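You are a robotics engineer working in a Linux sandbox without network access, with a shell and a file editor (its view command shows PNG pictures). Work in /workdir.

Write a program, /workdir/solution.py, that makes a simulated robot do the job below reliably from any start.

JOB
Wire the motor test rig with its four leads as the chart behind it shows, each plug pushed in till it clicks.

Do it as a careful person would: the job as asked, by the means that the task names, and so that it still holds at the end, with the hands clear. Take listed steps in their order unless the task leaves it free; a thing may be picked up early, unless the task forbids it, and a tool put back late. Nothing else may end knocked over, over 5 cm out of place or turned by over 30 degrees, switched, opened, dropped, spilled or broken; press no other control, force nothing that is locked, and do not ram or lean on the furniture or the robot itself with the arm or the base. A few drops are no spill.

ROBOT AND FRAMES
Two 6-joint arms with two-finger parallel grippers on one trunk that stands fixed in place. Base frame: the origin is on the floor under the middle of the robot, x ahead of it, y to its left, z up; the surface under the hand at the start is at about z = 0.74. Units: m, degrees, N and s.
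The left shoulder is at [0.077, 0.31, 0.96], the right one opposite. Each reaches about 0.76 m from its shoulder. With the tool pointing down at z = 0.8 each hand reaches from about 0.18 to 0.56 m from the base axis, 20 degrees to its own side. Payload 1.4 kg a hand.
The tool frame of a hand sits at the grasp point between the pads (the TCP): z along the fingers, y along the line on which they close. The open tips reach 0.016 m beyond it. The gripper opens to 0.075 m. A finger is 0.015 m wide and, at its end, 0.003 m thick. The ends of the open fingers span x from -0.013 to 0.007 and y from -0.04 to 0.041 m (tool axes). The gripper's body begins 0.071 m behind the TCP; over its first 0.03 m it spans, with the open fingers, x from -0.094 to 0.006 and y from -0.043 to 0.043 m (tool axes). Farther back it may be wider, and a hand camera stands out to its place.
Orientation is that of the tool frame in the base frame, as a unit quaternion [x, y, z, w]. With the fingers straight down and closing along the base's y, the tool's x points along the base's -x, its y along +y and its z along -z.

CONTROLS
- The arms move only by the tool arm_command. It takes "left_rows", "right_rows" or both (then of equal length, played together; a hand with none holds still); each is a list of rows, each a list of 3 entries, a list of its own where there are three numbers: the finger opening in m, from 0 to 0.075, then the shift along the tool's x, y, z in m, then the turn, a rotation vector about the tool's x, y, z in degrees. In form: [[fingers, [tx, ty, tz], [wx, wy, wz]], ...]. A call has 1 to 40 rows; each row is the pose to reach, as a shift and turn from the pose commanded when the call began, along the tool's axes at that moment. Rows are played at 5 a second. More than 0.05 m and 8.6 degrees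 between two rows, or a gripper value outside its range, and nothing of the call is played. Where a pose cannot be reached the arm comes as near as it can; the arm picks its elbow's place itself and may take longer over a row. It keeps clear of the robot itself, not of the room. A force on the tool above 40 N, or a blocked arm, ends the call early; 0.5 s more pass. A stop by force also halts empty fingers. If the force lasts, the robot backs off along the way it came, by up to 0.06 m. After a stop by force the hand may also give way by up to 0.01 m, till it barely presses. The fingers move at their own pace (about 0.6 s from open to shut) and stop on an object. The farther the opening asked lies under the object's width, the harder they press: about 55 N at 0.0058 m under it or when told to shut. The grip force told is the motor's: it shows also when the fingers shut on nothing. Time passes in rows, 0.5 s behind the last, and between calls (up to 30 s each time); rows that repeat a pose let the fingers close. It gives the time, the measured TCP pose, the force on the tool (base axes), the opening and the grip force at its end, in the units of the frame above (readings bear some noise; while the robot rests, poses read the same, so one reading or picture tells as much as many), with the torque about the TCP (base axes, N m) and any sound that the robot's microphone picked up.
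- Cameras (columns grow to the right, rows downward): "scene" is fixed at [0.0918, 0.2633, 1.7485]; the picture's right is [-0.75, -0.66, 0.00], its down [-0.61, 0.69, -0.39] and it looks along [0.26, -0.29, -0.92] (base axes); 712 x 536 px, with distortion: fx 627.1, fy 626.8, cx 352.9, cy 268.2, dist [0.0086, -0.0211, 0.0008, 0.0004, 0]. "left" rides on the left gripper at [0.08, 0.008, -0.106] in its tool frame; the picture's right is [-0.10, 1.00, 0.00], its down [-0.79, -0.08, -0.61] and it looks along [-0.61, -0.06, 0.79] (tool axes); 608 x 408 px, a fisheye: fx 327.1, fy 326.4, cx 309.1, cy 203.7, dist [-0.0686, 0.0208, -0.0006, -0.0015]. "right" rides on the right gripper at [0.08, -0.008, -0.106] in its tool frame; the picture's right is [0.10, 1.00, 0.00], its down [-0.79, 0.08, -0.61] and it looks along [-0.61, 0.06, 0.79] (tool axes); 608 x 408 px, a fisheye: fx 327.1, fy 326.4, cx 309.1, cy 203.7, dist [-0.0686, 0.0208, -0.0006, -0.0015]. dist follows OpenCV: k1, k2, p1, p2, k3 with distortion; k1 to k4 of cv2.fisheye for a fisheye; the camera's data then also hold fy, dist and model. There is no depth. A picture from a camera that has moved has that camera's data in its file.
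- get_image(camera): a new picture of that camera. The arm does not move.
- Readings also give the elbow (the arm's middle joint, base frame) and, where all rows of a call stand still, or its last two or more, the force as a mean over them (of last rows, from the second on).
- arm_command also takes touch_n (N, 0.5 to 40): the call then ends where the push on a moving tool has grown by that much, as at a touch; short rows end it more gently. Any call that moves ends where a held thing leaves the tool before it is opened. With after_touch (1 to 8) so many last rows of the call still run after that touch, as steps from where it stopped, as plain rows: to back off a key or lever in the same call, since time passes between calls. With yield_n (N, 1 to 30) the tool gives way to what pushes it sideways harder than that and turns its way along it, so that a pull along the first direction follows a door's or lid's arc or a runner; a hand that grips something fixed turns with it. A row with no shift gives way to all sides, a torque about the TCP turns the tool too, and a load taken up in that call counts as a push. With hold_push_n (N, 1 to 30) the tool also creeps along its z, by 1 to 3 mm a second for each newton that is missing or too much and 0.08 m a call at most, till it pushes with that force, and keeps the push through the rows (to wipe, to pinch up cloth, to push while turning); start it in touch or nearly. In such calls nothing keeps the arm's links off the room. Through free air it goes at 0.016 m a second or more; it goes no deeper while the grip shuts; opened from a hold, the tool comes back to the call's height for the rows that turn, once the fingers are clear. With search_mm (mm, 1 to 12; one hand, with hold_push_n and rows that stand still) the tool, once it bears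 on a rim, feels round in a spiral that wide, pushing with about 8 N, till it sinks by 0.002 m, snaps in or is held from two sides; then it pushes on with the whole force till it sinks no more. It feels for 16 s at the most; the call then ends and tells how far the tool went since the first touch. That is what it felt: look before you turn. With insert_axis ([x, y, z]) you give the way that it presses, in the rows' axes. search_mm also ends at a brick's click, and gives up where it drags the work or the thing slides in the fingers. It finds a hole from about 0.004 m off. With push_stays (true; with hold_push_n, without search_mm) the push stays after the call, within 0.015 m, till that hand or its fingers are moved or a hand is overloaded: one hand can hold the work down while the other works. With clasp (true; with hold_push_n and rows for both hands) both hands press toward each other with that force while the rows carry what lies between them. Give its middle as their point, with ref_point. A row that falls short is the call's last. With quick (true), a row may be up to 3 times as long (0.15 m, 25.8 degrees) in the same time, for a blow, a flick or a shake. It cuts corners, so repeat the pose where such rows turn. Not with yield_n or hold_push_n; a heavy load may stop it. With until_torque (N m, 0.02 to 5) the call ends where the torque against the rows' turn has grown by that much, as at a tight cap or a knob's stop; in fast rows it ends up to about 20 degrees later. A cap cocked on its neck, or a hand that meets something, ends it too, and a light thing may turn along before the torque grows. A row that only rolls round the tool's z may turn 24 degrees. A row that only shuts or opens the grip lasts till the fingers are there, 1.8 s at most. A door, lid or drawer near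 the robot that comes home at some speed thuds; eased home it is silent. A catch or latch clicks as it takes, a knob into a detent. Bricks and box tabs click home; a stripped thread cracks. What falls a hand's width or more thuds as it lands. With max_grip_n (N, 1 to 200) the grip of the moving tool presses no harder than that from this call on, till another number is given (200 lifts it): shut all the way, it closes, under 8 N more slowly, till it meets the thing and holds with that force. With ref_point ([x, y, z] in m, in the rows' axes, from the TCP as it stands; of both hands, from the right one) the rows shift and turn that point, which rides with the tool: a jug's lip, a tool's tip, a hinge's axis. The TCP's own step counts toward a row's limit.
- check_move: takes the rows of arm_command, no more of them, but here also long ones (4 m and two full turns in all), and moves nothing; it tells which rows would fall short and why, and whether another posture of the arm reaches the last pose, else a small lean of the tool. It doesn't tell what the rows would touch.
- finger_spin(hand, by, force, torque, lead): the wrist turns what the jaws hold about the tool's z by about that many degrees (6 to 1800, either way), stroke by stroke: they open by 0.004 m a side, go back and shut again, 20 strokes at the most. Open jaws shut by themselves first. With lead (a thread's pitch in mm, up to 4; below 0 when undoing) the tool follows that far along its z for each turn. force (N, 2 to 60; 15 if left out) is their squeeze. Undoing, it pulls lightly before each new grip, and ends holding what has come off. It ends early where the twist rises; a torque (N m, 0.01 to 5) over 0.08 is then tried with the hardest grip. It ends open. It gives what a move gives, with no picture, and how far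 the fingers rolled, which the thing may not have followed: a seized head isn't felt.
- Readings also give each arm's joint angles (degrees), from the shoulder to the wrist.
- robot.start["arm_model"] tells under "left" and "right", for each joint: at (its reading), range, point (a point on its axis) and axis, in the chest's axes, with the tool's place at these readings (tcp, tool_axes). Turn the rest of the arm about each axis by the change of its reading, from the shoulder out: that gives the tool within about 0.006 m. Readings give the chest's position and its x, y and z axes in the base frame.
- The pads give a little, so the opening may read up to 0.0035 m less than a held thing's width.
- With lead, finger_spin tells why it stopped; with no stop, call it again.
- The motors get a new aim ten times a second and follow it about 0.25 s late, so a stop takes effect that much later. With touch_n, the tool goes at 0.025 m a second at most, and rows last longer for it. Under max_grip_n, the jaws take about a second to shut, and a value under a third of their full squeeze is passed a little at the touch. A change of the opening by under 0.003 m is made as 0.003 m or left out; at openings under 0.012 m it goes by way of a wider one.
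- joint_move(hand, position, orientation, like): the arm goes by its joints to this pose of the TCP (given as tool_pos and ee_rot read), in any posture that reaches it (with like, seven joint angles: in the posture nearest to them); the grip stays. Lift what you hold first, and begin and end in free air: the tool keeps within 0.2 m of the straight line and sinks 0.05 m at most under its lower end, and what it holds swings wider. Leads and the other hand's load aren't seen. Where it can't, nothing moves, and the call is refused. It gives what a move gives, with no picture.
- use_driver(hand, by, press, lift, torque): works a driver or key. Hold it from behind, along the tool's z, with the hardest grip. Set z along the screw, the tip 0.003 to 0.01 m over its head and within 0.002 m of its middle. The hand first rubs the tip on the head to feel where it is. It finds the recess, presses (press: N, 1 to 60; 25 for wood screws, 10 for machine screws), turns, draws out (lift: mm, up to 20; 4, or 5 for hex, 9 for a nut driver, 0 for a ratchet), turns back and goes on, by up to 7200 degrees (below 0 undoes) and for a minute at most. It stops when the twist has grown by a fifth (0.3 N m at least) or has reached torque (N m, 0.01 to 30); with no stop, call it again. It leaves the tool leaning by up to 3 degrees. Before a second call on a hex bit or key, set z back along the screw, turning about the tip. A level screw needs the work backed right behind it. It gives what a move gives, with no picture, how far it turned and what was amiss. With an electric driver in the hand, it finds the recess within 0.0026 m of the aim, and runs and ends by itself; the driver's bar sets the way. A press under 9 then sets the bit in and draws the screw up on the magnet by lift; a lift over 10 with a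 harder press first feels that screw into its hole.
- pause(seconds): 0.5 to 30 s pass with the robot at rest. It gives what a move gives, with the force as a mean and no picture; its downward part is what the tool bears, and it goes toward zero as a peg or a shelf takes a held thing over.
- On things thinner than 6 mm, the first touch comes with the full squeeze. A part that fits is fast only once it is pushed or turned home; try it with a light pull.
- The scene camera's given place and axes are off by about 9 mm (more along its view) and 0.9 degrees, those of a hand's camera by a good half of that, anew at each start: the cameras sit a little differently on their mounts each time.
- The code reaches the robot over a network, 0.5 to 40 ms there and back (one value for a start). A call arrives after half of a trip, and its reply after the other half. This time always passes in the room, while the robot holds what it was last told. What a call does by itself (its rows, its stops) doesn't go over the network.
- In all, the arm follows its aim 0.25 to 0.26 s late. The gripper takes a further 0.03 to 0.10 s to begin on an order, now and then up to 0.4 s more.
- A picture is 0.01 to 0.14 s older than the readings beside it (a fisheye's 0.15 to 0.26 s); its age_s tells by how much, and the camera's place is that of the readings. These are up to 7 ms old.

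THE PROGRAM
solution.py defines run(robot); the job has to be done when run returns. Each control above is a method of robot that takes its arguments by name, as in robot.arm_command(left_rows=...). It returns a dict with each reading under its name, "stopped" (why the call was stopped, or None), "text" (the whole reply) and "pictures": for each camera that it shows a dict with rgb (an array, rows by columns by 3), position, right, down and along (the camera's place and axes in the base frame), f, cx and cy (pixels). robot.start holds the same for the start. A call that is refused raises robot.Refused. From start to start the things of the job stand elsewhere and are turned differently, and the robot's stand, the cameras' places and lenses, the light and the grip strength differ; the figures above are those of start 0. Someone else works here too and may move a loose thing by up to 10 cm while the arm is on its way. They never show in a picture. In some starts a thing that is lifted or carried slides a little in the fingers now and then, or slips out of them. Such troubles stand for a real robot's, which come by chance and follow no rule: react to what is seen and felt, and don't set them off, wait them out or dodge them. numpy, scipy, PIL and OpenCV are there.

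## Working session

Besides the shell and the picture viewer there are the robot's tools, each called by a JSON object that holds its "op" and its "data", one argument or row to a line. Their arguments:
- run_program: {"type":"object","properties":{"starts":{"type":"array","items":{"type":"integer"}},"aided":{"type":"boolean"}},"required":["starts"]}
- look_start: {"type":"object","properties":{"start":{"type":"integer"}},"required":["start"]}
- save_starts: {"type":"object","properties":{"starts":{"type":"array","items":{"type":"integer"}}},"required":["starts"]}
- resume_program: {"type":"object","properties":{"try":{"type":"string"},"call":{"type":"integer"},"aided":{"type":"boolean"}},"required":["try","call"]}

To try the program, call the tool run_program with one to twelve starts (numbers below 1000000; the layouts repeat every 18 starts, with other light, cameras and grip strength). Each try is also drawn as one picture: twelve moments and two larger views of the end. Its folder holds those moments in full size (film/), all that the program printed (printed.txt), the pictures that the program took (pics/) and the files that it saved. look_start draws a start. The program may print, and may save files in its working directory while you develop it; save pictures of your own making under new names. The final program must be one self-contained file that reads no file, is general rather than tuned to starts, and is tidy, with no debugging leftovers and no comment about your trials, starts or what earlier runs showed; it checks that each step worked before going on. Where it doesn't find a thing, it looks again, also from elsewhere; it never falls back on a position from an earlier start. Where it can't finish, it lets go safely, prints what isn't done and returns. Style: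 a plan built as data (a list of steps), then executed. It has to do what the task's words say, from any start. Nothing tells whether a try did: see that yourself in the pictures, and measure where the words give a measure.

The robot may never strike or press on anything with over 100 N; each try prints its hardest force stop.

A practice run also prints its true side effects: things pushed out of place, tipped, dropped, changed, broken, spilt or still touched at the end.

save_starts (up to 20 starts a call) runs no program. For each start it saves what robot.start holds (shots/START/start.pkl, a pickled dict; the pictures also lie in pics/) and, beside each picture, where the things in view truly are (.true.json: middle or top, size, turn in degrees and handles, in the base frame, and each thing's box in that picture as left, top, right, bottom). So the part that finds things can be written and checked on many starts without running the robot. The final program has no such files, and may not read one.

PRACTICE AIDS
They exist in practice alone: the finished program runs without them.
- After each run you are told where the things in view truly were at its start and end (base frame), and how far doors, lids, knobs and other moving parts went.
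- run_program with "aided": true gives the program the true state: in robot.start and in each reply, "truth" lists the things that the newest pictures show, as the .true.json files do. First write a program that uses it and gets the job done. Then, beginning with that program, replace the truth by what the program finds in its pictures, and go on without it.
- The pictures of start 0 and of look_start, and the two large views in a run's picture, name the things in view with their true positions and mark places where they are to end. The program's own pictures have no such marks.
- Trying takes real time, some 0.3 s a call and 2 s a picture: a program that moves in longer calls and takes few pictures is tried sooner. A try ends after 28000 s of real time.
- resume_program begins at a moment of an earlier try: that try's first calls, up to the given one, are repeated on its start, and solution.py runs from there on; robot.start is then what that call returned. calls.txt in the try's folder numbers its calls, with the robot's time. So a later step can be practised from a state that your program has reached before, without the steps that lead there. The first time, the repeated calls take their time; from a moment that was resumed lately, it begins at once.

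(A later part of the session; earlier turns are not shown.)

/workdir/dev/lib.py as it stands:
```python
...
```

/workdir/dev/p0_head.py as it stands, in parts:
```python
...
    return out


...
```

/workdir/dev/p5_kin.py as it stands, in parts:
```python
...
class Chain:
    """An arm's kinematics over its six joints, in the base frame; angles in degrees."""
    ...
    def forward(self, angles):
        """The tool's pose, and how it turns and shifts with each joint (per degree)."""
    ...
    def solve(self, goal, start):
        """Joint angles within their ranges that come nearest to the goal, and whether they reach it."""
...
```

View /workdir/view/a.png

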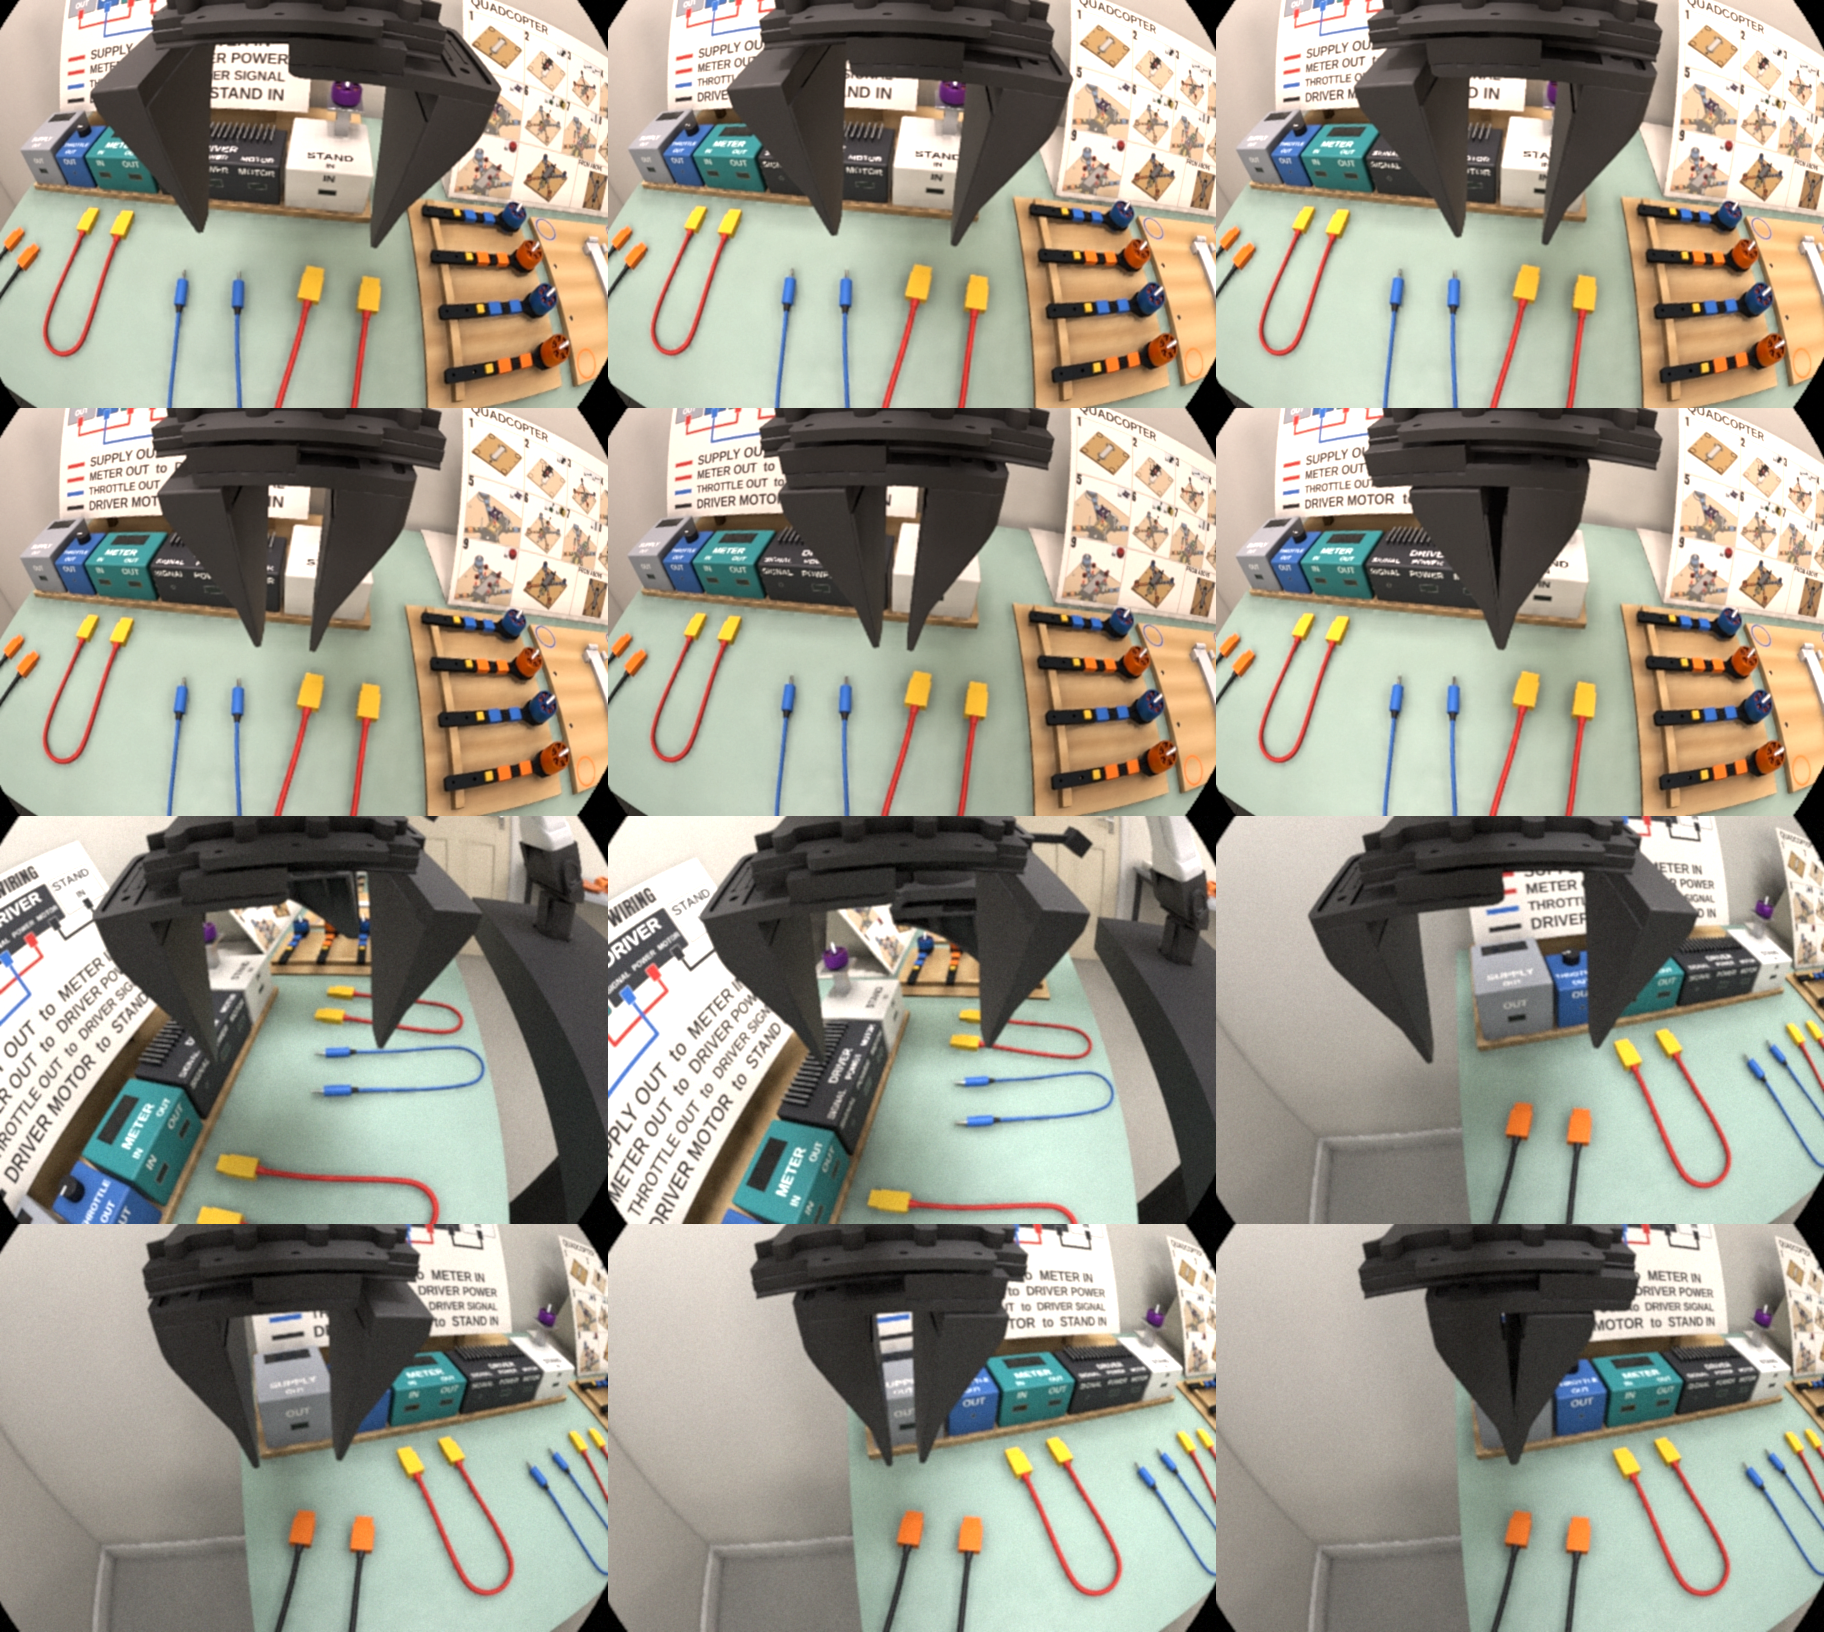

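```bash
cd /workdir/dev; cat > t7.py <<'EOF'
from lib import *
import pickle
from scipy.optimize import least_squares
np.set_printoptions(linewidth=200,suppress=True)
D=pickle.load(open('../runs/005_start0/log.pkl','rb')); s=D['start']
chest=pose(np.array(s['chest axes']).T,s['chest position'])
ch={h:Chain(s['arm_model'][h],chest) for h in ('left','right')}
for hh in ('right','left'):
  rows=[]
  for e in D['log']:
    if e['kind']=='pic' or e['side']!=hh or e['tag']=='rand': continue
    h=e['side']; r=e['r']; T=pose(Rotation.from_quat(r[h+'_ee_rot']).as_matrix(),r[h+'_tool_pos'])
    q=np.array(r[h+'_joint angles'])[ch[h].moving]
    qc=ch[h].solve(e['cmd'],q)[0]; J=np.degrees(ch[h].forward(q)[1])
    rows.append((np.radians(q-qc),J,np.array(r[h+'_wrist_torque']),np.array(r[h+'_ft_force']),T))
  def res(x):
    o=[]
    for E,J,M,F,T in rows:
        w=np.linalg.solve(J.T,x[:6]*(E-np.radians(x[6:12])))
        o.append(np.r_[(w[3:]-F)/0.6,(w[:3]+np.cross(T[:3,:3]@x[12:15],w[3:])-M)/0.05])
    return np.array(o)
  r=least_squares(lambda x:res(x).ravel(),np.r_[80,80,80,10,10,10,np.zeros(9)]); print(r.x.round(3),res(r.x).std(0).round(2))
  def res2(x):
    o=[]
    for E,J,M,F,T in rows:
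        tau=x[:6]*(E-np.radians(x[6:12]))
        o.append((np.linalg.lstsq(J[3:].T,tau,rcond=None)[0]-F)/0.6)
    return np.array(o)
  r=least_squares(lambda x:res2(x).ravel(),np.r_[80,80,80,10,10,10,np.zeros(6)]); print('lstsq force',r.x.round(3),res2(r.x).std(0).round(2))
  for E,J,M,F,T in rows[10:60:6]: print(np.degrees(E).round(1),M,F,(J[3:].T@F).round(2),(J[:3].T@M).round(2))
EOF
python3 t7.py
```

```text
[22.577 47.464 33.129  3.467  9.445  4.044 -0.042  0.032 -0.003 -0.445  0.004 -0.106  0.047  0.004  0.239] [2.3  2.08 1.18 1.32 1.19 0.72]
lstsq force [ 75.325  28.023 120.675  11.759  -4.231 114.938  -0.174  -0.933   0.268  -1.374 -10.931   2.737] [3.3  2.86 2.81]
[-0.4 -0.9  0.7 -0.7 -0.7 -0.8] [0.1  0.   0.11] [-5.  -3.7  0.5] [-0.66  0.64  2.22  1.4   0.31 -0.24] [ 0.11 -0.04 -0.04 -0.04 -0.13 -0.05]
[ 0.2  2.  -1.1  0.9  0.6  0.8] [-0.06  0.05 -0.1 ] [ 4.5  5.2 -2.1] [ 0.59 -0.06 -1.9  -1.33 -0.27  0.14] [-0.1   0.08  0.08  0.08  0.06  0.06]
[ 0.3 -1.3  1.5 -1.2 -0.7 -0.8] [0.08 0.05 0.09] [-6.9 -7.9 -0.5] [-0.43  1.54  3.18  2.54  0.08 -0.43] [ 0.09 -0.03 -0.03 -0.03 -0.11 -0.05]
[ 0.1  1.7 -1.2  0.9 -0.9 -1. ] [0.01 0.14 0.15] [ 5.3  4.  -2. ] [ 0.72 -0.31 -2.11 -1.37 -0.37  0.23] [ 0.15  0.12  0.12  0.12 -0.12 -0.14]
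[-0.3  1.7 -0.9  0.7  0.6  0.5] [-0.1   0.04 -0.1 ] [ 5.6  5.8 -0.8] [ 0.23 -0.72 -2.71 -1.78 -0.12  0.14] [-0.1   0.1   0.1   0.1   0.09  0.04]
[ 0.4 -1.2  1.4 -0.5 -0.5 -0.4] [-0.01  0.02  0.07] [-5.8 -3.   1. ] [ 0.07  0.57  2.22  1.44 -0.   -0.13] [ 0.07  0.02  0.02  0.02 -0.03 -0.07]
[-0.2  0.5 -1.1  0.4 -0.7 -0.8] [0.05 0.06 0.12] [ 3.8  2.  -0.8] [-0.05 -0.32 -1.42 -0.94 -0.    0.09] [ 0.12  0.02  0.02  0.02 -0.12 -0.08]
[ 0.   0.   1.1 -0.1 -0.6 -0.4] [0.03 0.04 0.04] [-3.9 -2.8 -1.6] [-0.21  1.36  2.29  1.23  0.05 -0.12] [ 0.04  0.02  0.02  0.02 -0.06 -0.02]
[-0.1 -0.3  0.5 -0.5 -0.6 -0.4] [0.05 0.02 0.08] [-1.9 -0.7  0. ] [ 0.14  0.3   0.76  0.46 -0.05 -0.03] [ 0.08 -0.01 -0.01 -0.01 -0.08 -0.04]
[ 6.843 43.49  38.191  2.199  7.533  4.007 -0.063  0.133  0.117 -0.67   0.029 -0.017  0.046 -0.003  0.237] [2.19 2.39 1.03 1.34 1.32 0.79]
lstsq force [ 37.852  12.645 179.502   7.19   30.938 262.752   2.005  -0.457   0.138  -3.026   5.721   0.306] [2.72 2.99 2.15]
[ 0.2 -0.8  1.2 -0.7  0.6  0.3] [ 0.05 -0.03  0.02] [-4.8  0.9 -1.1] [ 0.23  0.44  1.66  1.15 -0.11 -0.04] [-0.02 -0.01 -0.01 -0.01  0.06  0.02]
[-0.4 -1.1  1.1 -1.1  0.7 -0.7] [ 0.06 -0.12 -0.04] [-5.8  7.5 -0.4] [-0.99  1.19  3.12  2.27  0.33 -0.39] [ 0.04 -0.05 -0.05 -0.05  0.11 -0.05]
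[-0.3 -0.7  0.9 -0.7 -0.9 -0.5] [-0.15  0.06 -0.11] [-4.8  7.  -0.5] [-0.73  1.24  2.87  2.04  0.23 -0.34] [ 0.11 -0.07 -0.07 -0.07 -0.17 -0.04]
[-0.4 -1.3  1.8 -1.6 -1.1 -1. ] [-0.06  0.04 -0.09] [-4.1  7.9  0.9] [-1.13  0.85  2.79  2.01  0.42 -0.37] [ 0.09 -0.02 -0.02 -0.02 -0.09 -0.05]
[ 0.2 -1.2  1.4 -1.1 -0.6 -0.4] [-0.08  0.01 -0.07] [-6.1  7.5 -0.2] [-0.42  1.48  3.45  2.31  0.15 -0.28] [ 0.07 -0.05 -0.05 -0.05 -0.08 -0.03]
```

```bash
cd /workdir; ls -la . dev runs; cat dev/p0_head.py dev/p1_rigdata.py
```

```text
.:
total 36
drwxr-xr-x  8 agent agent 4096 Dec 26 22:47 .
drwxr-xr-x 22 root  root  4096 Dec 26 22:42 ..
drwxr-xr-x  3 agent agent 4096 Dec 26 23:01 dev
drwxr-xr-x  2 agent agent 4096 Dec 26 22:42 pics
drwxr-xr-x  6 agent agent 4096 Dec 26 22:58 runs
drwxr-xr-x 20 agent agent 4096 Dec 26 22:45 shots
-rw-r--r--  1 agent agent 1371 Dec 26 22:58 solution.py
drwxr-xr-x  3 agent agent 4096 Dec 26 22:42 start0
drwxr-xr-x  2 agent agent 4096 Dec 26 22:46 view

dev:
total 4460
drwxr-xr-x 3 agent agent    4096 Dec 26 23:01 .
drwxr-xr-x 8 agent agent    4096 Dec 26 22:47 ..
drwxr-xr-x 2 agent agent    4096 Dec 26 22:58 __pycache__
-rw-r--r-- 1 agent agent 4468116 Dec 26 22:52 boot.pkl
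-rw-r--r-- 1 agent agent    2964 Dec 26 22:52 boot.py
-rw-r--r-- 1 agent agent    1920 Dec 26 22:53 boot2.py
-rw-r--r-- 1 agent agent    1588 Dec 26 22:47 cam.py
-rw-r--r-- 1 agent agent     149 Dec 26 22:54 lib.py
-rw-r--r-- 1 agent agent    5491 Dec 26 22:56 p0_head.py
-rw-r--r-- 1 agent agent    2328 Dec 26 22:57 p1_rigdata.py
-rw-r--r-- 1 agent agent    7247 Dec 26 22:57 p2_rig.py
-rw-r--r-- 1 agent agent    2053 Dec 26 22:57 p5_kin.py
-rw-r--r-- 1 agent agent    3322 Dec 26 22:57 poses004.pkl
-rw-r--r-- 1 agent agent     909 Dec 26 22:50 rect0.py
-rw-r--r-- 1 agent agent     978 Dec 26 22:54 t2.py
-rw-r--r-- 1 agent agent     503 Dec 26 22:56 t3.py
-rw-r--r-- 1 agent agent     708 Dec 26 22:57 t4.py
-rw-r--r-- 1 agent agent     738 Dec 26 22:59 t5.py
-rw-r--r-- 1 agent agent    1270 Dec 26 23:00 t6.py
-rw-r--r-- 1 agent agent    1547 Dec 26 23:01 t7.py
-rw-r--r-- 1 agent agent    1408 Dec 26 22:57 t_rig.py
-rw-r--r-- 1 agent agent    1006 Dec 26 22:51 tri0.py
-rw-r--r-- 1 agent agent    1856 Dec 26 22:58 xlib.py

runs:
total 24
drwxr-xr-x 6 agent agent 4096 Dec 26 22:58 .
drwxr-xr-x 8 agent agent 4096 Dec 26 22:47 ..
drwxr-xr-x 3 agent agent 4096 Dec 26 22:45 002_start12
drwxr-xr-x 4 agent agent 4096 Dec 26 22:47 003_start0
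drwxr-xr-x 4 agent agent 4096 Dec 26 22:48 004_start0
drwxr-xr-x 4 agent agent 4096 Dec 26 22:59 005_start0
from dataclasses import dataclass, field
from functools import lru_cache

import cv2
import numpy as np
from scipy.spatial.transform import Rotation


# ---------------------------------------------------------------- poses

def pose(rotation=None, position=(0, 0, 0)):
    out = np.eye(4)
    if rotation is not None:
        out[:3, :3] = rotation
    out[:3, 3] = position
    return out


def turn(axes, degrees):
    return Rotation.from_euler(axes, degrees, degrees=True).as_matrix()


def inverse(a):
    return pose(a[:3, :3].T, -a[:3, :3].T @ a[:3, 3])


def apply(a, points):
    return np.asarray(points, float) @ a[:3, :3].T + a[:3, 3]


def rotation_of(vector):
    return cv2.Rodrigues(np.asarray(vector, float))[0]


def nudged(a, step):
    """The pose turned about its own origin by step[:3] and shifted by step[3:], in outer axes."""
    return pose(rotation_of(step[:3]) @ a[:3, :3], a[:3, 3] + step[3:])


def difference(a, b):
    """The step that nudges b into a."""
    return np.r_[Rotation.from_matrix(a[:3, :3] @ b[:3, :3].T).as_rotvec(), a[:3, 3] - b[:3, 3]]


def spread(degrees, metres):
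    return np.r_[np.radians(degrees) * np.ones(3), metres * np.ones(3)]


def fit(misfit, start, doubt, tolerance, rounds=6):
    """Robust Gauss-Newton. `misfit` gives rows of errors; `doubt` is how far each unknown may be from zero."""
    values = np.array(start, float)
    for _ in range(rounds):
        errors = misfit(values)
        weight = 1 / np.sqrt(1 + (errors ** 2).sum(-1, keepdims=True) / tolerance ** 2)
        slopes = np.array([((misfit(values + 1e-3 * probe) - errors) * weight).ravel() / 1e-3
                           for probe in np.diag(doubt)])
        normal = slopes @ slopes.T + np.eye(len(values))
        values -= doubt * np.linalg.solve(normal, slopes @ (errors * weight).ravel() + values / doubt)
    return values, np.linalg.inv(normal) * np.outer(doubt, doubt)


# ---------------------------------------------------------------- pictures

class View:
    """One picture. `pose` is the camera's place in the rig frame, once that is known."""

    def __init__(self, picture):
        self.rgb = np.ascontiguousarray(picture["rgb"]).astype(np.float32)
        self.grey = self.rgb.mean(axis=2)
        self.height, self.width = self.grey.shape
        self.fisheye = picture.get("model") == "fisheye"
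        self.focal = np.array([picture["f"], picture.get("fy", picture["f"])])
        self.centre = np.array([picture["cx"], picture["cy"]])
        self.dist = np.array(picture["dist"], float)
        self.reported = pose(np.array([picture["right"], picture["down"], picture["along"]], float).T,
                             picture["position"])
        self.pose = None
        self.free = np.ones(self.grey.shape, bool)
        if self.fisheye:
            v, u = np.mgrid[:self.height, :self.width]
            self.free = np.hypot(u - self.centre[0], v - self.centre[1]) < 1.0 * self.focal[0]

    def pixels(self, local):
        """Pixels of points given in the camera's own axes."""
        k, flat = self.dist, local[..., :2]
        if self.fisheye:
            radius = np.hypot(flat[..., 0], flat[..., 1]) + 1e-12
            angle = np.minimum(np.arctan2(radius, local[..., 2]), 1.5)
            a2 = angle * angle
            scale = angle * (1 + a2 * (k[0] + a2 * (k[1] + a2 * (k[2] + a2 * k[3])))) / radius
        else:
            depth = np.maximum(local[..., 2], 1e-3)
            r2 = np.minimum((flat ** 2).sum(-1) / depth ** 2, 1.0)
            scale = (1 + r2 * (k[0] + r2 * k[1])) / depth
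        return flat * scale[..., None] * self.focal + self.centre

    def project(self, points, camera=None):
        camera = self.pose if camera is None else camera
        return self.pixels((np.asarray(points, float) - camera[:3, 3]) @ camera[:3, :3])

    def rays(self, pixels):
        """Unit directions of pixels in the camera's own axes."""
        matrix = np.array([[self.focal[0], 0, self.centre[0]], [0, self.focal[1], self.centre[1]], [0, 0, 1]])
        undistort = cv2.fisheye.undistortPoints if self.fisheye else cv2.undistortPoints
        flat = undistort(np.asarray(pixels, float).reshape(-1, 1, 2), matrix, self.dist).reshape(-1, 2)
        rays = np.c_[flat, np.ones(len(flat))]
        return rays / np.linalg.norm(rays, axis=1, keepdims=True)

    def on_level(self, pixels, level):
        """Where the pixels' rays meet the level plane at this height."""
        rays = self.rays(pixels) @ self.pose[:3, :3].T
        return self.pose[:3, 3] + rays * ((level - self.pose[2, 3]) / np.minimum(rays[:, 2], -1e-3))[:, None]

    def shows(self, pixels):
        """Which pixels lie in the picture and are not covered by the hand."""
        u, v = np.rint(pixels[..., 0]).astype(int), np.rint(pixels[..., 1]).astype(int)
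        inside = (u >= 1) & (u < self.width - 1) & (v >= 1) & (v < self.height - 1)
        return inside & self.free[np.clip(v, 0, self.height - 1), np.clip(u, 0, self.width - 1)]


def sample(image, pixels):
    """The image's values at a two-dimensional array of pixels."""
    return cv2.remap(image, pixels.astype(np.float32), None, cv2.INTER_LINEAR, borderMode=cv2.BORDER_REPLICATE)


def tones(rgb):
    """Red over green, blue over green and brightness, as logarithms: light and colour cast only shift them."""
    log = np.log(np.asarray(rgb, np.float32) + 12)
    return np.stack([log[..., 0] - log[..., 1], log[..., 2] - log[..., 1], log.mean(axis=-1)], axis=-1)


# ---------------------------------------------------------------- the rig
# Rig frame: x = 0 on the modules' front and growing into them, y = 0 in their middle, z = 0 on the table.

SOCKET_HEIGHT = 0.040
SOCKETS = {"SUPPLY OUT": 0.209, "THROTTLE OUT": 0.134, "METER IN": 0.075, "METER OUT": 0.025,
           "DRIVER SIGNAL": -0.030, "DRIVER POWER": -0.080, "DRIVER MOTOR": -0.130, "STAND IN": -0.205}

# left end, right end, top, colour of the front, colour of the top
MODULES = [(0.250, 0.168, 0.082, (93, 92, 94), (165, 158, 160)), (0.163, 0.105, 0.070, (38, 59, 90), (80, 105, 152)),
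           (0.100, 0.000, 0.070, (31, 69, 66), (66, 120, 120)), (-0.005, -0.155, 0.070, (37, 36, 35), (80, 78, 77)),
           (-0.160, -0.250, 0.070, (148, 144, 133), (222, 210, 200))]
BASE_COLOUR, TABLE_COLOUR, CHART_COLOUR = (105, 86, 60), (127, 135, 120), (208, 194, 181)

CHART_FOOT, CHART_LEAN = np.array([0.108, 0.0, 0.075]), 25.0

# The lettering, line by line: face, level on that face, letter height, and each word's middle (y) and width.
LETTERING = [
    ("front", 0.0600, 0.0088, [("OUT", 0.209, 0.026), ("OUT", 0.134, 0.026), ("IN", 0.075, 0.0123), ("OUT", 0.025, 0.026), ("IN", -0.205, 0.0123)]),
    ("front", 0.0600, 0.0075, [("SIGNAL", -0.030, 0.040), ("POWER", -0.080, 0.040), ("MOTOR", -0.130, 0.040)]),
    ("top", 0.0090, 0.0072, [("OUT", 0.209, 0.021), ("OUT", 0.134, 0.021), ("IN", 0.075, 0.010), ("OUT", 0.025, 0.021), ("IN", -0.205, 0.010),
                             ("SIGNAL", -0.030, 0.037), ("POWER", -0.080, 0.037), ("MOTOR", -0.130, 0.037)]),
    ("top", 0.0240, 0.0100, [("SUPPLY", 0.209, 0.051), ("METER", 0.050, 0.051), ("DRIVER", -0.080, 0.051), ("STAND", -0.205, 0.051)]),
    ("top", 0.0240, 0.0070, [("THROTTLE", 0.134, 0.051)]),
    ("chart", 0.091, 0.0153, [("SUPPLY", 0.1245, 0.089), ("OUT", 0.0504, 0.0469), ("METER", -0.0577, 0.0778), ("IN", -0.1139, 0.0222)]),
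    ("chart", 0.067, 0.0139, [("METER", 0.1337, 0.0705), ("OUT", 0.0716, 0.0425), ("DRIVER", -0.0292, 0.0761), ("POWER", -0.1109, 0.0761)]),
    ("chart", 0.043, 0.0124, [("THROTTLE", 0.1209, 0.0963), ("OUT", 0.0486, 0.0381), ("DRIVER", -0.0417, 0.0682), ("SIGNAL", -0.1149, 0.0682)]),
    ("chart", 0.019, 0.0150, [("DRIVER", 0.1277, 0.0825), ("MOTOR", 0.0397, 0.0813), ("STAND", -0.0835, 0.0752), ("IN", -0.1381, 0.0218)]),
]
```

```bash
cd /workdir; cat dev/p2_rig.py dev/p5_kin.py dev/xlib.py dev/lib.py dev/cam.py solution.py
```

```text
LETTER_WIDTHS = {"I": 278, "M": 833, "W": 944, "O": 778, "G": 778, "E": 667, "P": 667, "S": 667, "V": 667,
                 "Y": 667, "L": 611, "T": 611}


@dataclass
class Mark:
    """A flat piece of lettering or a socket's mouth: its look, and where its middle lies on the rig."""
    name: str
    face: str
    middle: np.ndarray
    down: np.ndarray
    texel: float
    look: np.ndarray


def draw_word(word, width, height, texel):
    """The word in white on black, with a margin, at this size of a texel."""
    cells = np.array([LETTER_WIDTHS.get(letter, 722) for letter in word], float)
    fine = 80 / height
    size = np.array([round(width / texel) + 4, round(height / texel) + 6])
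    canvas = np.zeros(np.rint(size[::-1] * texel * fine).astype(int), np.uint8)
    middles = canvas.shape[1] / 2 + (np.cumsum(cells) - cells / 2 - cells.sum() / 2) * width * fine / cells.sum()
    for letter, middle in zip(word, middles):
        glyph = np.zeros((160, 160), np.uint8)
        cv2.putText(glyph, letter, (30, 110), cv2.FONT_HERSHEY_SIMPLEX, 3.1, 255, 16)
        x, y, w, h = cv2.boundingRect(glyph)
        left, top = round(middle - w / 2), (canvas.shape[0] - h) // 2
        canvas[top:top + h, left:left + w] |= glyph[y:y + h, x:x + w]
    return cv2.resize(canvas, tuple(size), interpolation=cv2.INTER_AREA).astype(np.float32)


@lru_cache(None)
def rig_marks():
    marks = []
    chart_up = turn("y", CHART_LEAN)[:, 2]
    for face, level, height, words in LETTERING:
        for word, y, width in words:
            top = next((m[2] for m in MODULES if m[1] < y < m[0]), 0)
            middle, down = {"front": ([0, y, level], [0, 0, -1]), "top": ([level, y, top], [-1, 0, 0]),
                            "chart": (CHART_FOOT + level * chart_up + [0, y, 0], -chart_up)}[face]
            ink = -1 if face == "chart" or y < MODULES[-1][0] else 1
            texel = height / 12
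            marks.append(Mark(word, face, np.array(middle, float), np.array(down, float), texel,
                              ink * draw_word(word, width, height, texel)))
    return marks


@lru_cache(None)
def rig_colours():
    """Points on the rig and around it, with the tones to expect there."""
    points, colours = [], []
    for index, y in enumerate(np.arange(-0.258, 0.259, 0.004)):
        stagger = (index * 0.382) % 1
        for left, right, top, front_colour, top_colour in MODULES:
            if right < y < left:
                points += [(0, y, 0.013 + 0.018 * stagger), (0, y, 0.050), (0.003 + 0.03 * stagger, y, top)]
                colours += [front_colour, front_colour, top_colour]
        points += [(-0.006, y, 0.001 + 0.011 * stagger), (-0.008 - 0.025 * stagger, y, 0)]
        colours += [BASE_COLOUR, TABLE_COLOUR]
        if -0.16 < y < 0.24 and index % 2:
            points.append(CHART_FOOT + [0.003, y, 0.006])
            colours.append(CHART_COLOUR)
    return np.array(points, np.float32), tones(colours)


def rough_camera(view, guess, doubt, rng):
    """Search round the guess for the camera pose that makes the rig's colours fit the picture best."""
    points, expected = rig_colours()
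    image = tones(cv2.GaussianBlur(view.rgb, (0, 0), 1.2))
    scale = np.array([0.14, 0.14, 0.45], np.float32)

    def costs(steps):
        axes = (Rotation.from_rotvec(steps[:, :3]).as_matrix() @ guess[:3, :3]).astype(np.float32)
        pixels = view.pixels((points - (guess[:3, 3] + steps[:, 3:])[:, None].astype(np.float32)) @ axes)
        seen = view.shows(pixels)
        misfit = (sample(image, pixels) - expected) / scale
        misfit -= (misfit * seen[..., None]).sum(1, keepdims=True) / np.maximum(seen.sum(1), 1)[:, None, None]
        cost = np.where(seen, 1 - np.exp(-(misfit ** 2).sum(-1)), 0.5).mean(1)
        return cost + 0.001 * ((steps / doubt) ** 2).sum(1)

    steps = rng.normal(size=(1500, 6)) * doubt
    cost = costs(steps)
    best = np.argsort(cost)[:60]
    steps, cost = steps[best], cost[best]
    for _ in range(70):
        a, b = rng.integers(len(steps), size=(2, len(steps)))
        leaders = steps[np.argsort(cost)[rng.integers(10, size=len(steps))]]
        trials = steps + 0.5 * (leaders - steps) + 0.7 * (steps[a] - steps[b])
        trial_cost = costs(trials)
        better = trial_cost < cost
        steps[better], cost[better] = trials[better], trial_cost[better]
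    return nudged(guess, steps[cost.argmin()])


def match_mark(view, camera, mark, reach):
    """Find a mark within `reach` texels of where it should be: its pixel, and that pixel's weights."""
    right = np.array([0.0, -1.0, 0.0])
    ends = view.project(mark.middle + mark.texel * np.array([[0, 0, 0], right, mark.down]), camera)
    stretch = (ends[1:] - ends[0]).T
    facing = np.cross(mark.down, right) @ (camera[:3, 3] - mark.middle) > 0
    if not facing or not view.shows(ends[0]) or abs(np.linalg.det(stretch)) < 1e-3:
        return None
    texels_per_pixel = np.linalg.norm(np.linalg.inv(stretch), axis=1)
    if texels_per_pixel.max() > 3.2:
        return None
    rows, columns = mark.look.shape
    across = (np.arange(columns + 2 * reach) - (columns - 1) / 2 - reach) * mark.texel
    along = (np.arange(rows + 2 * reach) - (rows - 1) / 2 - reach) * mark.texel
    pixels = view.project(mark.middle + across[None, :, None] * right + along[:, None, None] * mark.down, camera)
    if view.shows(pixels[reach:-reach, reach:-reach]).mean() < 0.85:
        return None
    look = cv2.GaussianBlur(mark.look, (0, 0), 0.9 * texels_per_pixel[0], sigmaY=0.9 * texels_per_pixel[1])
    score = cv2.matchTemplate(sample(view.grey, pixels), look, cv2.TM_CCOEFF_NORMED)
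    row, column = np.unravel_index(score.argmax(), score.shape)
    if score[row, column] < 0.68 or not (0 < row < 2 * reach and 0 < column < 2 * reach):
        return None
    shift = np.array([column - reach + peak_offset(score[row, column - 1:column + 2]),
                      row - reach + peak_offset(score[row - 1:row + 2, column])]) * mark.texel
    return view.project(mark.middle + shift[0] * right + shift[1] * mark.down, camera), float(score[row, column])


def peak_offset(three):
    return 0.5 * (three[0] - three[2]) / min(three[0] - 2 * three[1] + three[2], -1e-6)


def fine_camera(view, guess, doubt):
    """Refine a camera pose on the rig's lettering. Gives the pose and the marks that agree with it."""
    camera, agreed = guess, []
    for reach, tolerance in ((20, 10), (8, 4), (4, 2)):
        found = [(mark, match_mark(view, camera, mark, reach)) for mark in rig_marks()]
        found = [(mark, hit[0]) for mark, hit in found if hit]
        if len(found) < 3:
            return guess, []
        points, pixels = np.array([m.middle for m, _ in found]), np.array([p for _, p in found])
        noise = np.array([{"front": 0.2, "top": 0.35, "chart": 0.4}[m.face] for m, _ in found])[:, None]
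        step, cover = fit(lambda step: (view.project(points, nudged(guess, step)) - pixels) / noise,
                          difference(camera, guess), doubt, tolerance, 10)
        camera = nudged(guess, step)
        errors = np.linalg.norm(view.project(points, camera) - pixels, axis=1)
        agreed = [pair for pair, error in zip(found, errors) if error < 1.2]
    return camera, agreed


# ---------------------------------------------------------------- the arms

class Chain:
    """An arm's kinematics over its six joints, in the base frame; angles in degrees."""

    def __init__(self, model, chest):
        self.moving = [i for i, axis in enumerate(model["axis"]) if np.linalg.norm(axis) > 0.5]
        self.rest = np.array(model["at"])[self.moving]
        self.limits = np.array(model["range"])[self.moving]
        self.points = apply(chest, model["point"])[self.moving]
        axes = np.array(model["axis"])[self.moving] @ chest[:3, :3].T
        self.axes = axes / np.linalg.norm(axes, axis=1, keepdims=True)
        tool_axes = Rotation.from_matrix(np.array(model["tool_axes"]).T).as_matrix()
        self.tool = chest @ pose(tool_axes, model["tcp"])

    def forward(self, angles):
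        """The tool's pose, and how it turns and shifts with each joint (per degree)."""
        frame, axes, points = np.eye(4), [], []
        for point, axis, angle in zip(self.points, self.axes, np.radians(angles - self.rest)):
            axes.append(frame[:3, :3] @ axis)
            points.append(apply(frame, point))
            rotation = rotation_of(axis * angle)
            frame = frame @ pose(rotation, point - rotation @ point)
        tool = frame @ self.tool
        return tool, np.radians(np.c_[axes, np.cross(axes, tool[:3, 3] - points)].T)

    def solve(self, goal, start):
        """Joint angles within their ranges that come nearest to the goal, and whether they reach it."""
        angles, weight = np.array(start, float), np.array([0.2, 0.2, 0.2, 1, 1, 1])
        for _ in range(40):
            tool, slopes = self.forward(angles)
            error, slopes = difference(goal, tool) * weight, slopes * weight[:, None]
            if np.linalg.norm(error) < 2e-5:
                return angles, True
            step = np.linalg.solve(slopes.T @ slopes + 1e-9 * np.eye(6), slopes.T @ error)
            angles = np.clip(angles + step / max(1, np.abs(step).max() / 15), *self.limits.T)
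        return angles, False


from lib import *
import pickle,time
LOG=[]
def tool_R(pitch,yaw=0.0,roll=0.0): return turn('z',yaw)@turn('x',roll)@turn('y',180-pitch)
class XArm:
    def __init__(s,robot,side):
        s.robot=robot; s.side=side; s.read(robot.start); s.cmd=s.T.copy(); s.grip=0.075
        chest=pose(np.array(robot.start['chest axes']).T,robot.start['chest position'])
        s.chain=Chain(robot.start['arm_model'][side],chest)
    def read(s,r):
        s.r=r; s.T=pose(Rotation.from_quat(r[s.side+'_ee_rot']).as_matrix(),r[s.side+'_tool_pos'])
    def rows(s,goals,step=0.035,astep=7,hold=0):
        rows=[]; prev=s.cmd
        for g in goals:
            d=difference(g,prev); n=int(max(1,np.ceil(np.linalg.norm(d[3:])/step),np.ceil(np.degrees(np.linalg.norm(d[:3]))/astep)))
            for k in range(1,n+1):
                rel=inverse(s.cmd)@nudged(prev,d*k/n)
                rows.append([s.grip,rel[:3,3].tolist(),Rotation.from_matrix(rel[:3,:3]).as_rotvec(degrees=True).tolist()])
            prev=g
        return rows+[rows[-1]]*hold
    def path(s,goals,grip=None,step=0.035,hold=0,tag='',**kw):
        if grip is not None: s.grip=grip
        r=s.robot.arm_command(**{s.side+'_rows':s.rows(goals,step,hold=hold)},**kw)
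        s.cmd=goals[-1]; s.read(r); LOG.append(dict(kind='move',tag=tag,side=s.side,cmd=s.cmd,r=r,goals=goals))
        if r['stopped']: print('STOP',r['stopped'])
        return r
    def go(s,p,R,**kw): return s.path([pose(R,p)],**kw)
    def pause(s,t=0.5,tag=''):
        r=s.robot.pause(seconds=t); s.read(r); LOG.append(dict(kind='pause',tag=tag,side=s.side,cmd=s.cmd,r=r)); return r
    def pic(s,tag=''):
        r=s.robot.get_image(camera=s.side); LOG.append(dict(kind='pic',tag=tag,side=s.side,r=r,state=s.r)); return r['pictures'][s.side]
def save(robot): pickle.dump(dict(log=LOG,start=robot.start),open('log.pkl','wb'))
import glob,os
_d=os.path.dirname(os.path.abspath(__file__))
for _f in sorted(glob.glob(_d+'/p[0-9]*.py')): exec(compile(open(_f).read(),_f,'exec'))
import numpy as np, cv2, pickle, json
def cam_R(p): return np.array([p['right'],p['down'],p['along']],float).T
def rays_cam(p,uv):
    uv=np.asarray(uv,float).reshape(-1,1,2)
    K=np.array([[p['f'],0,p['cx']],[0,p['fy'],p['cy']],[0,0,1.]])
    if p['model']=='fisheye': n=cv2.fisheye.undistortPoints(uv,K,np.array(p['dist'],float))
    else: n=cv2.undistortPoints(uv,K,np.array(p['dist'],float))
    n=n.reshape(-1,2); d=np.c_[n,np.ones(len(n))]
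    return d/np.linalg.norm(d,axis=1,keepdims=True)
def on_z(p,uv,z):
    d=rays_cam(p,uv)@cam_R(p).T; o=np.array(p['position'])
    return o+d*((z-o[2])/d[:,2])[:,None]
def proj_cam(p,X):
    X=np.asarray(X,float).reshape(-1,3); k=p['dist']
    if p['model']=='fisheye':
        r=np.hypot(X[:,0],X[:,1])+1e-12; t=np.arctan2(r,X[:,2]); t2=t*t
        s=t*(1+t2*(k[0]+t2*(k[1]+t2*(k[2]+t2*k[3]))))/r
        x,y=X[:,0]*s,X[:,1]*s
    else:
        a,b=X[:,0]/X[:,2],X[:,1]/X[:,2]; r2=a*a+b*b; g=1+r2*(k[0]+r2*(k[1]+r2*k[4]))
        x=a*g+2*k[2]*a*b+k[3]*(r2+2*a*a); y=b*g+k[2]*(r2+2*b*b)+2*k[3]*a*b
    return np.c_[p['f']*x+p['cx'],p['fy']*y+p['cy']]
def proj(p,X): return proj_cam(p,(np.asarray(X,float).reshape(-1,3)-p['position'])@cam_R(p))
def ortho(p,z,x0=0.1,x1=0.8,y0=-0.5,y1=0.45,res=0.001):
    xs=np.arange(x1,x0,-res); ys=np.arange(y1,y0,-res)
    X,Y=np.meshgrid(xs,ys,indexing='ij')
    uv=proj(p,np.c_[X.ravel(),Y.ravel(),np.full(X.size,z)]).reshape(*X.shape,2).astype(np.float32)
    return cv2.remap(p['rgb'],uv[...,0],uv[...,1],cv2.INTER_CUBIC)
def start(i): return pickle.load(open(f'/workdir/shots/{i}/start.pkl','rb'))
import sys; sys.path.insert(0,'/workdir/dev')
from xlib import *
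def run(robot):
    t0=time.time()
    L,R=XArm(robot,'left'),XArm(robot,'right')
    rng=np.random.default_rng(1)
    L.go([0.30,0.35,0.95],tool_R(10),hold=2)
    for A,sg in ((R,-1),(L,1)):
        A.go([0.33,0.2*sg,0.90],tool_R(20),hold=3); A.pic('far')
        for o in (0.075,0.05,0.035,0.021,0.012,0.0):
            A.go([0.33,0.2*sg,0.93],tool_R(5),grip=o,hold=5); A.pic('fingers')
        for k in range(14):
            p=[rng.uniform(0.36,0.43),sg*rng.uniform(-0.06,0.24),rng.uniform(0.80,0.86)]
            A.go(p,tool_R(rng.uniform(20,36),rng.uniform(-25,25)),grip=0.021,tag='rand')
            A.pause(0.5); A.pause(0.5); A.pic('rand')
        if A is R:
            base=pose(tool_R(30),[0.42,-0.1,0.81]); A.path([base],hold=3)
            for ax in (3,4,5):
                for v in (2,4,6,8,10,8,6,4,2,0,-2,-4,-6,-8,-10,0):
                    d=np.zeros(6); d[ax]=v*0.001; A.path([nudged(base,d)],hold=1,tag=f'step{ax}')
            A.go([0.36,-0.2,0.9],tool_R(0),grip=0.021,hold=2)
            for p in ([0.36,-0.06,0.92],[0.40,-0.07,0.95]):
                L.go(p+np.array([0,0.08,0]),tool_R(15,-70),grip=0.075,hold=4); L.pic('side')
            L.go([0.30,0.35,0.95],tool_R(10),hold=2)
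            A.go([0.30,-0.35,0.95],tool_R(10),hold=2)
        print(time.time()-t0)
    save(robot)
```

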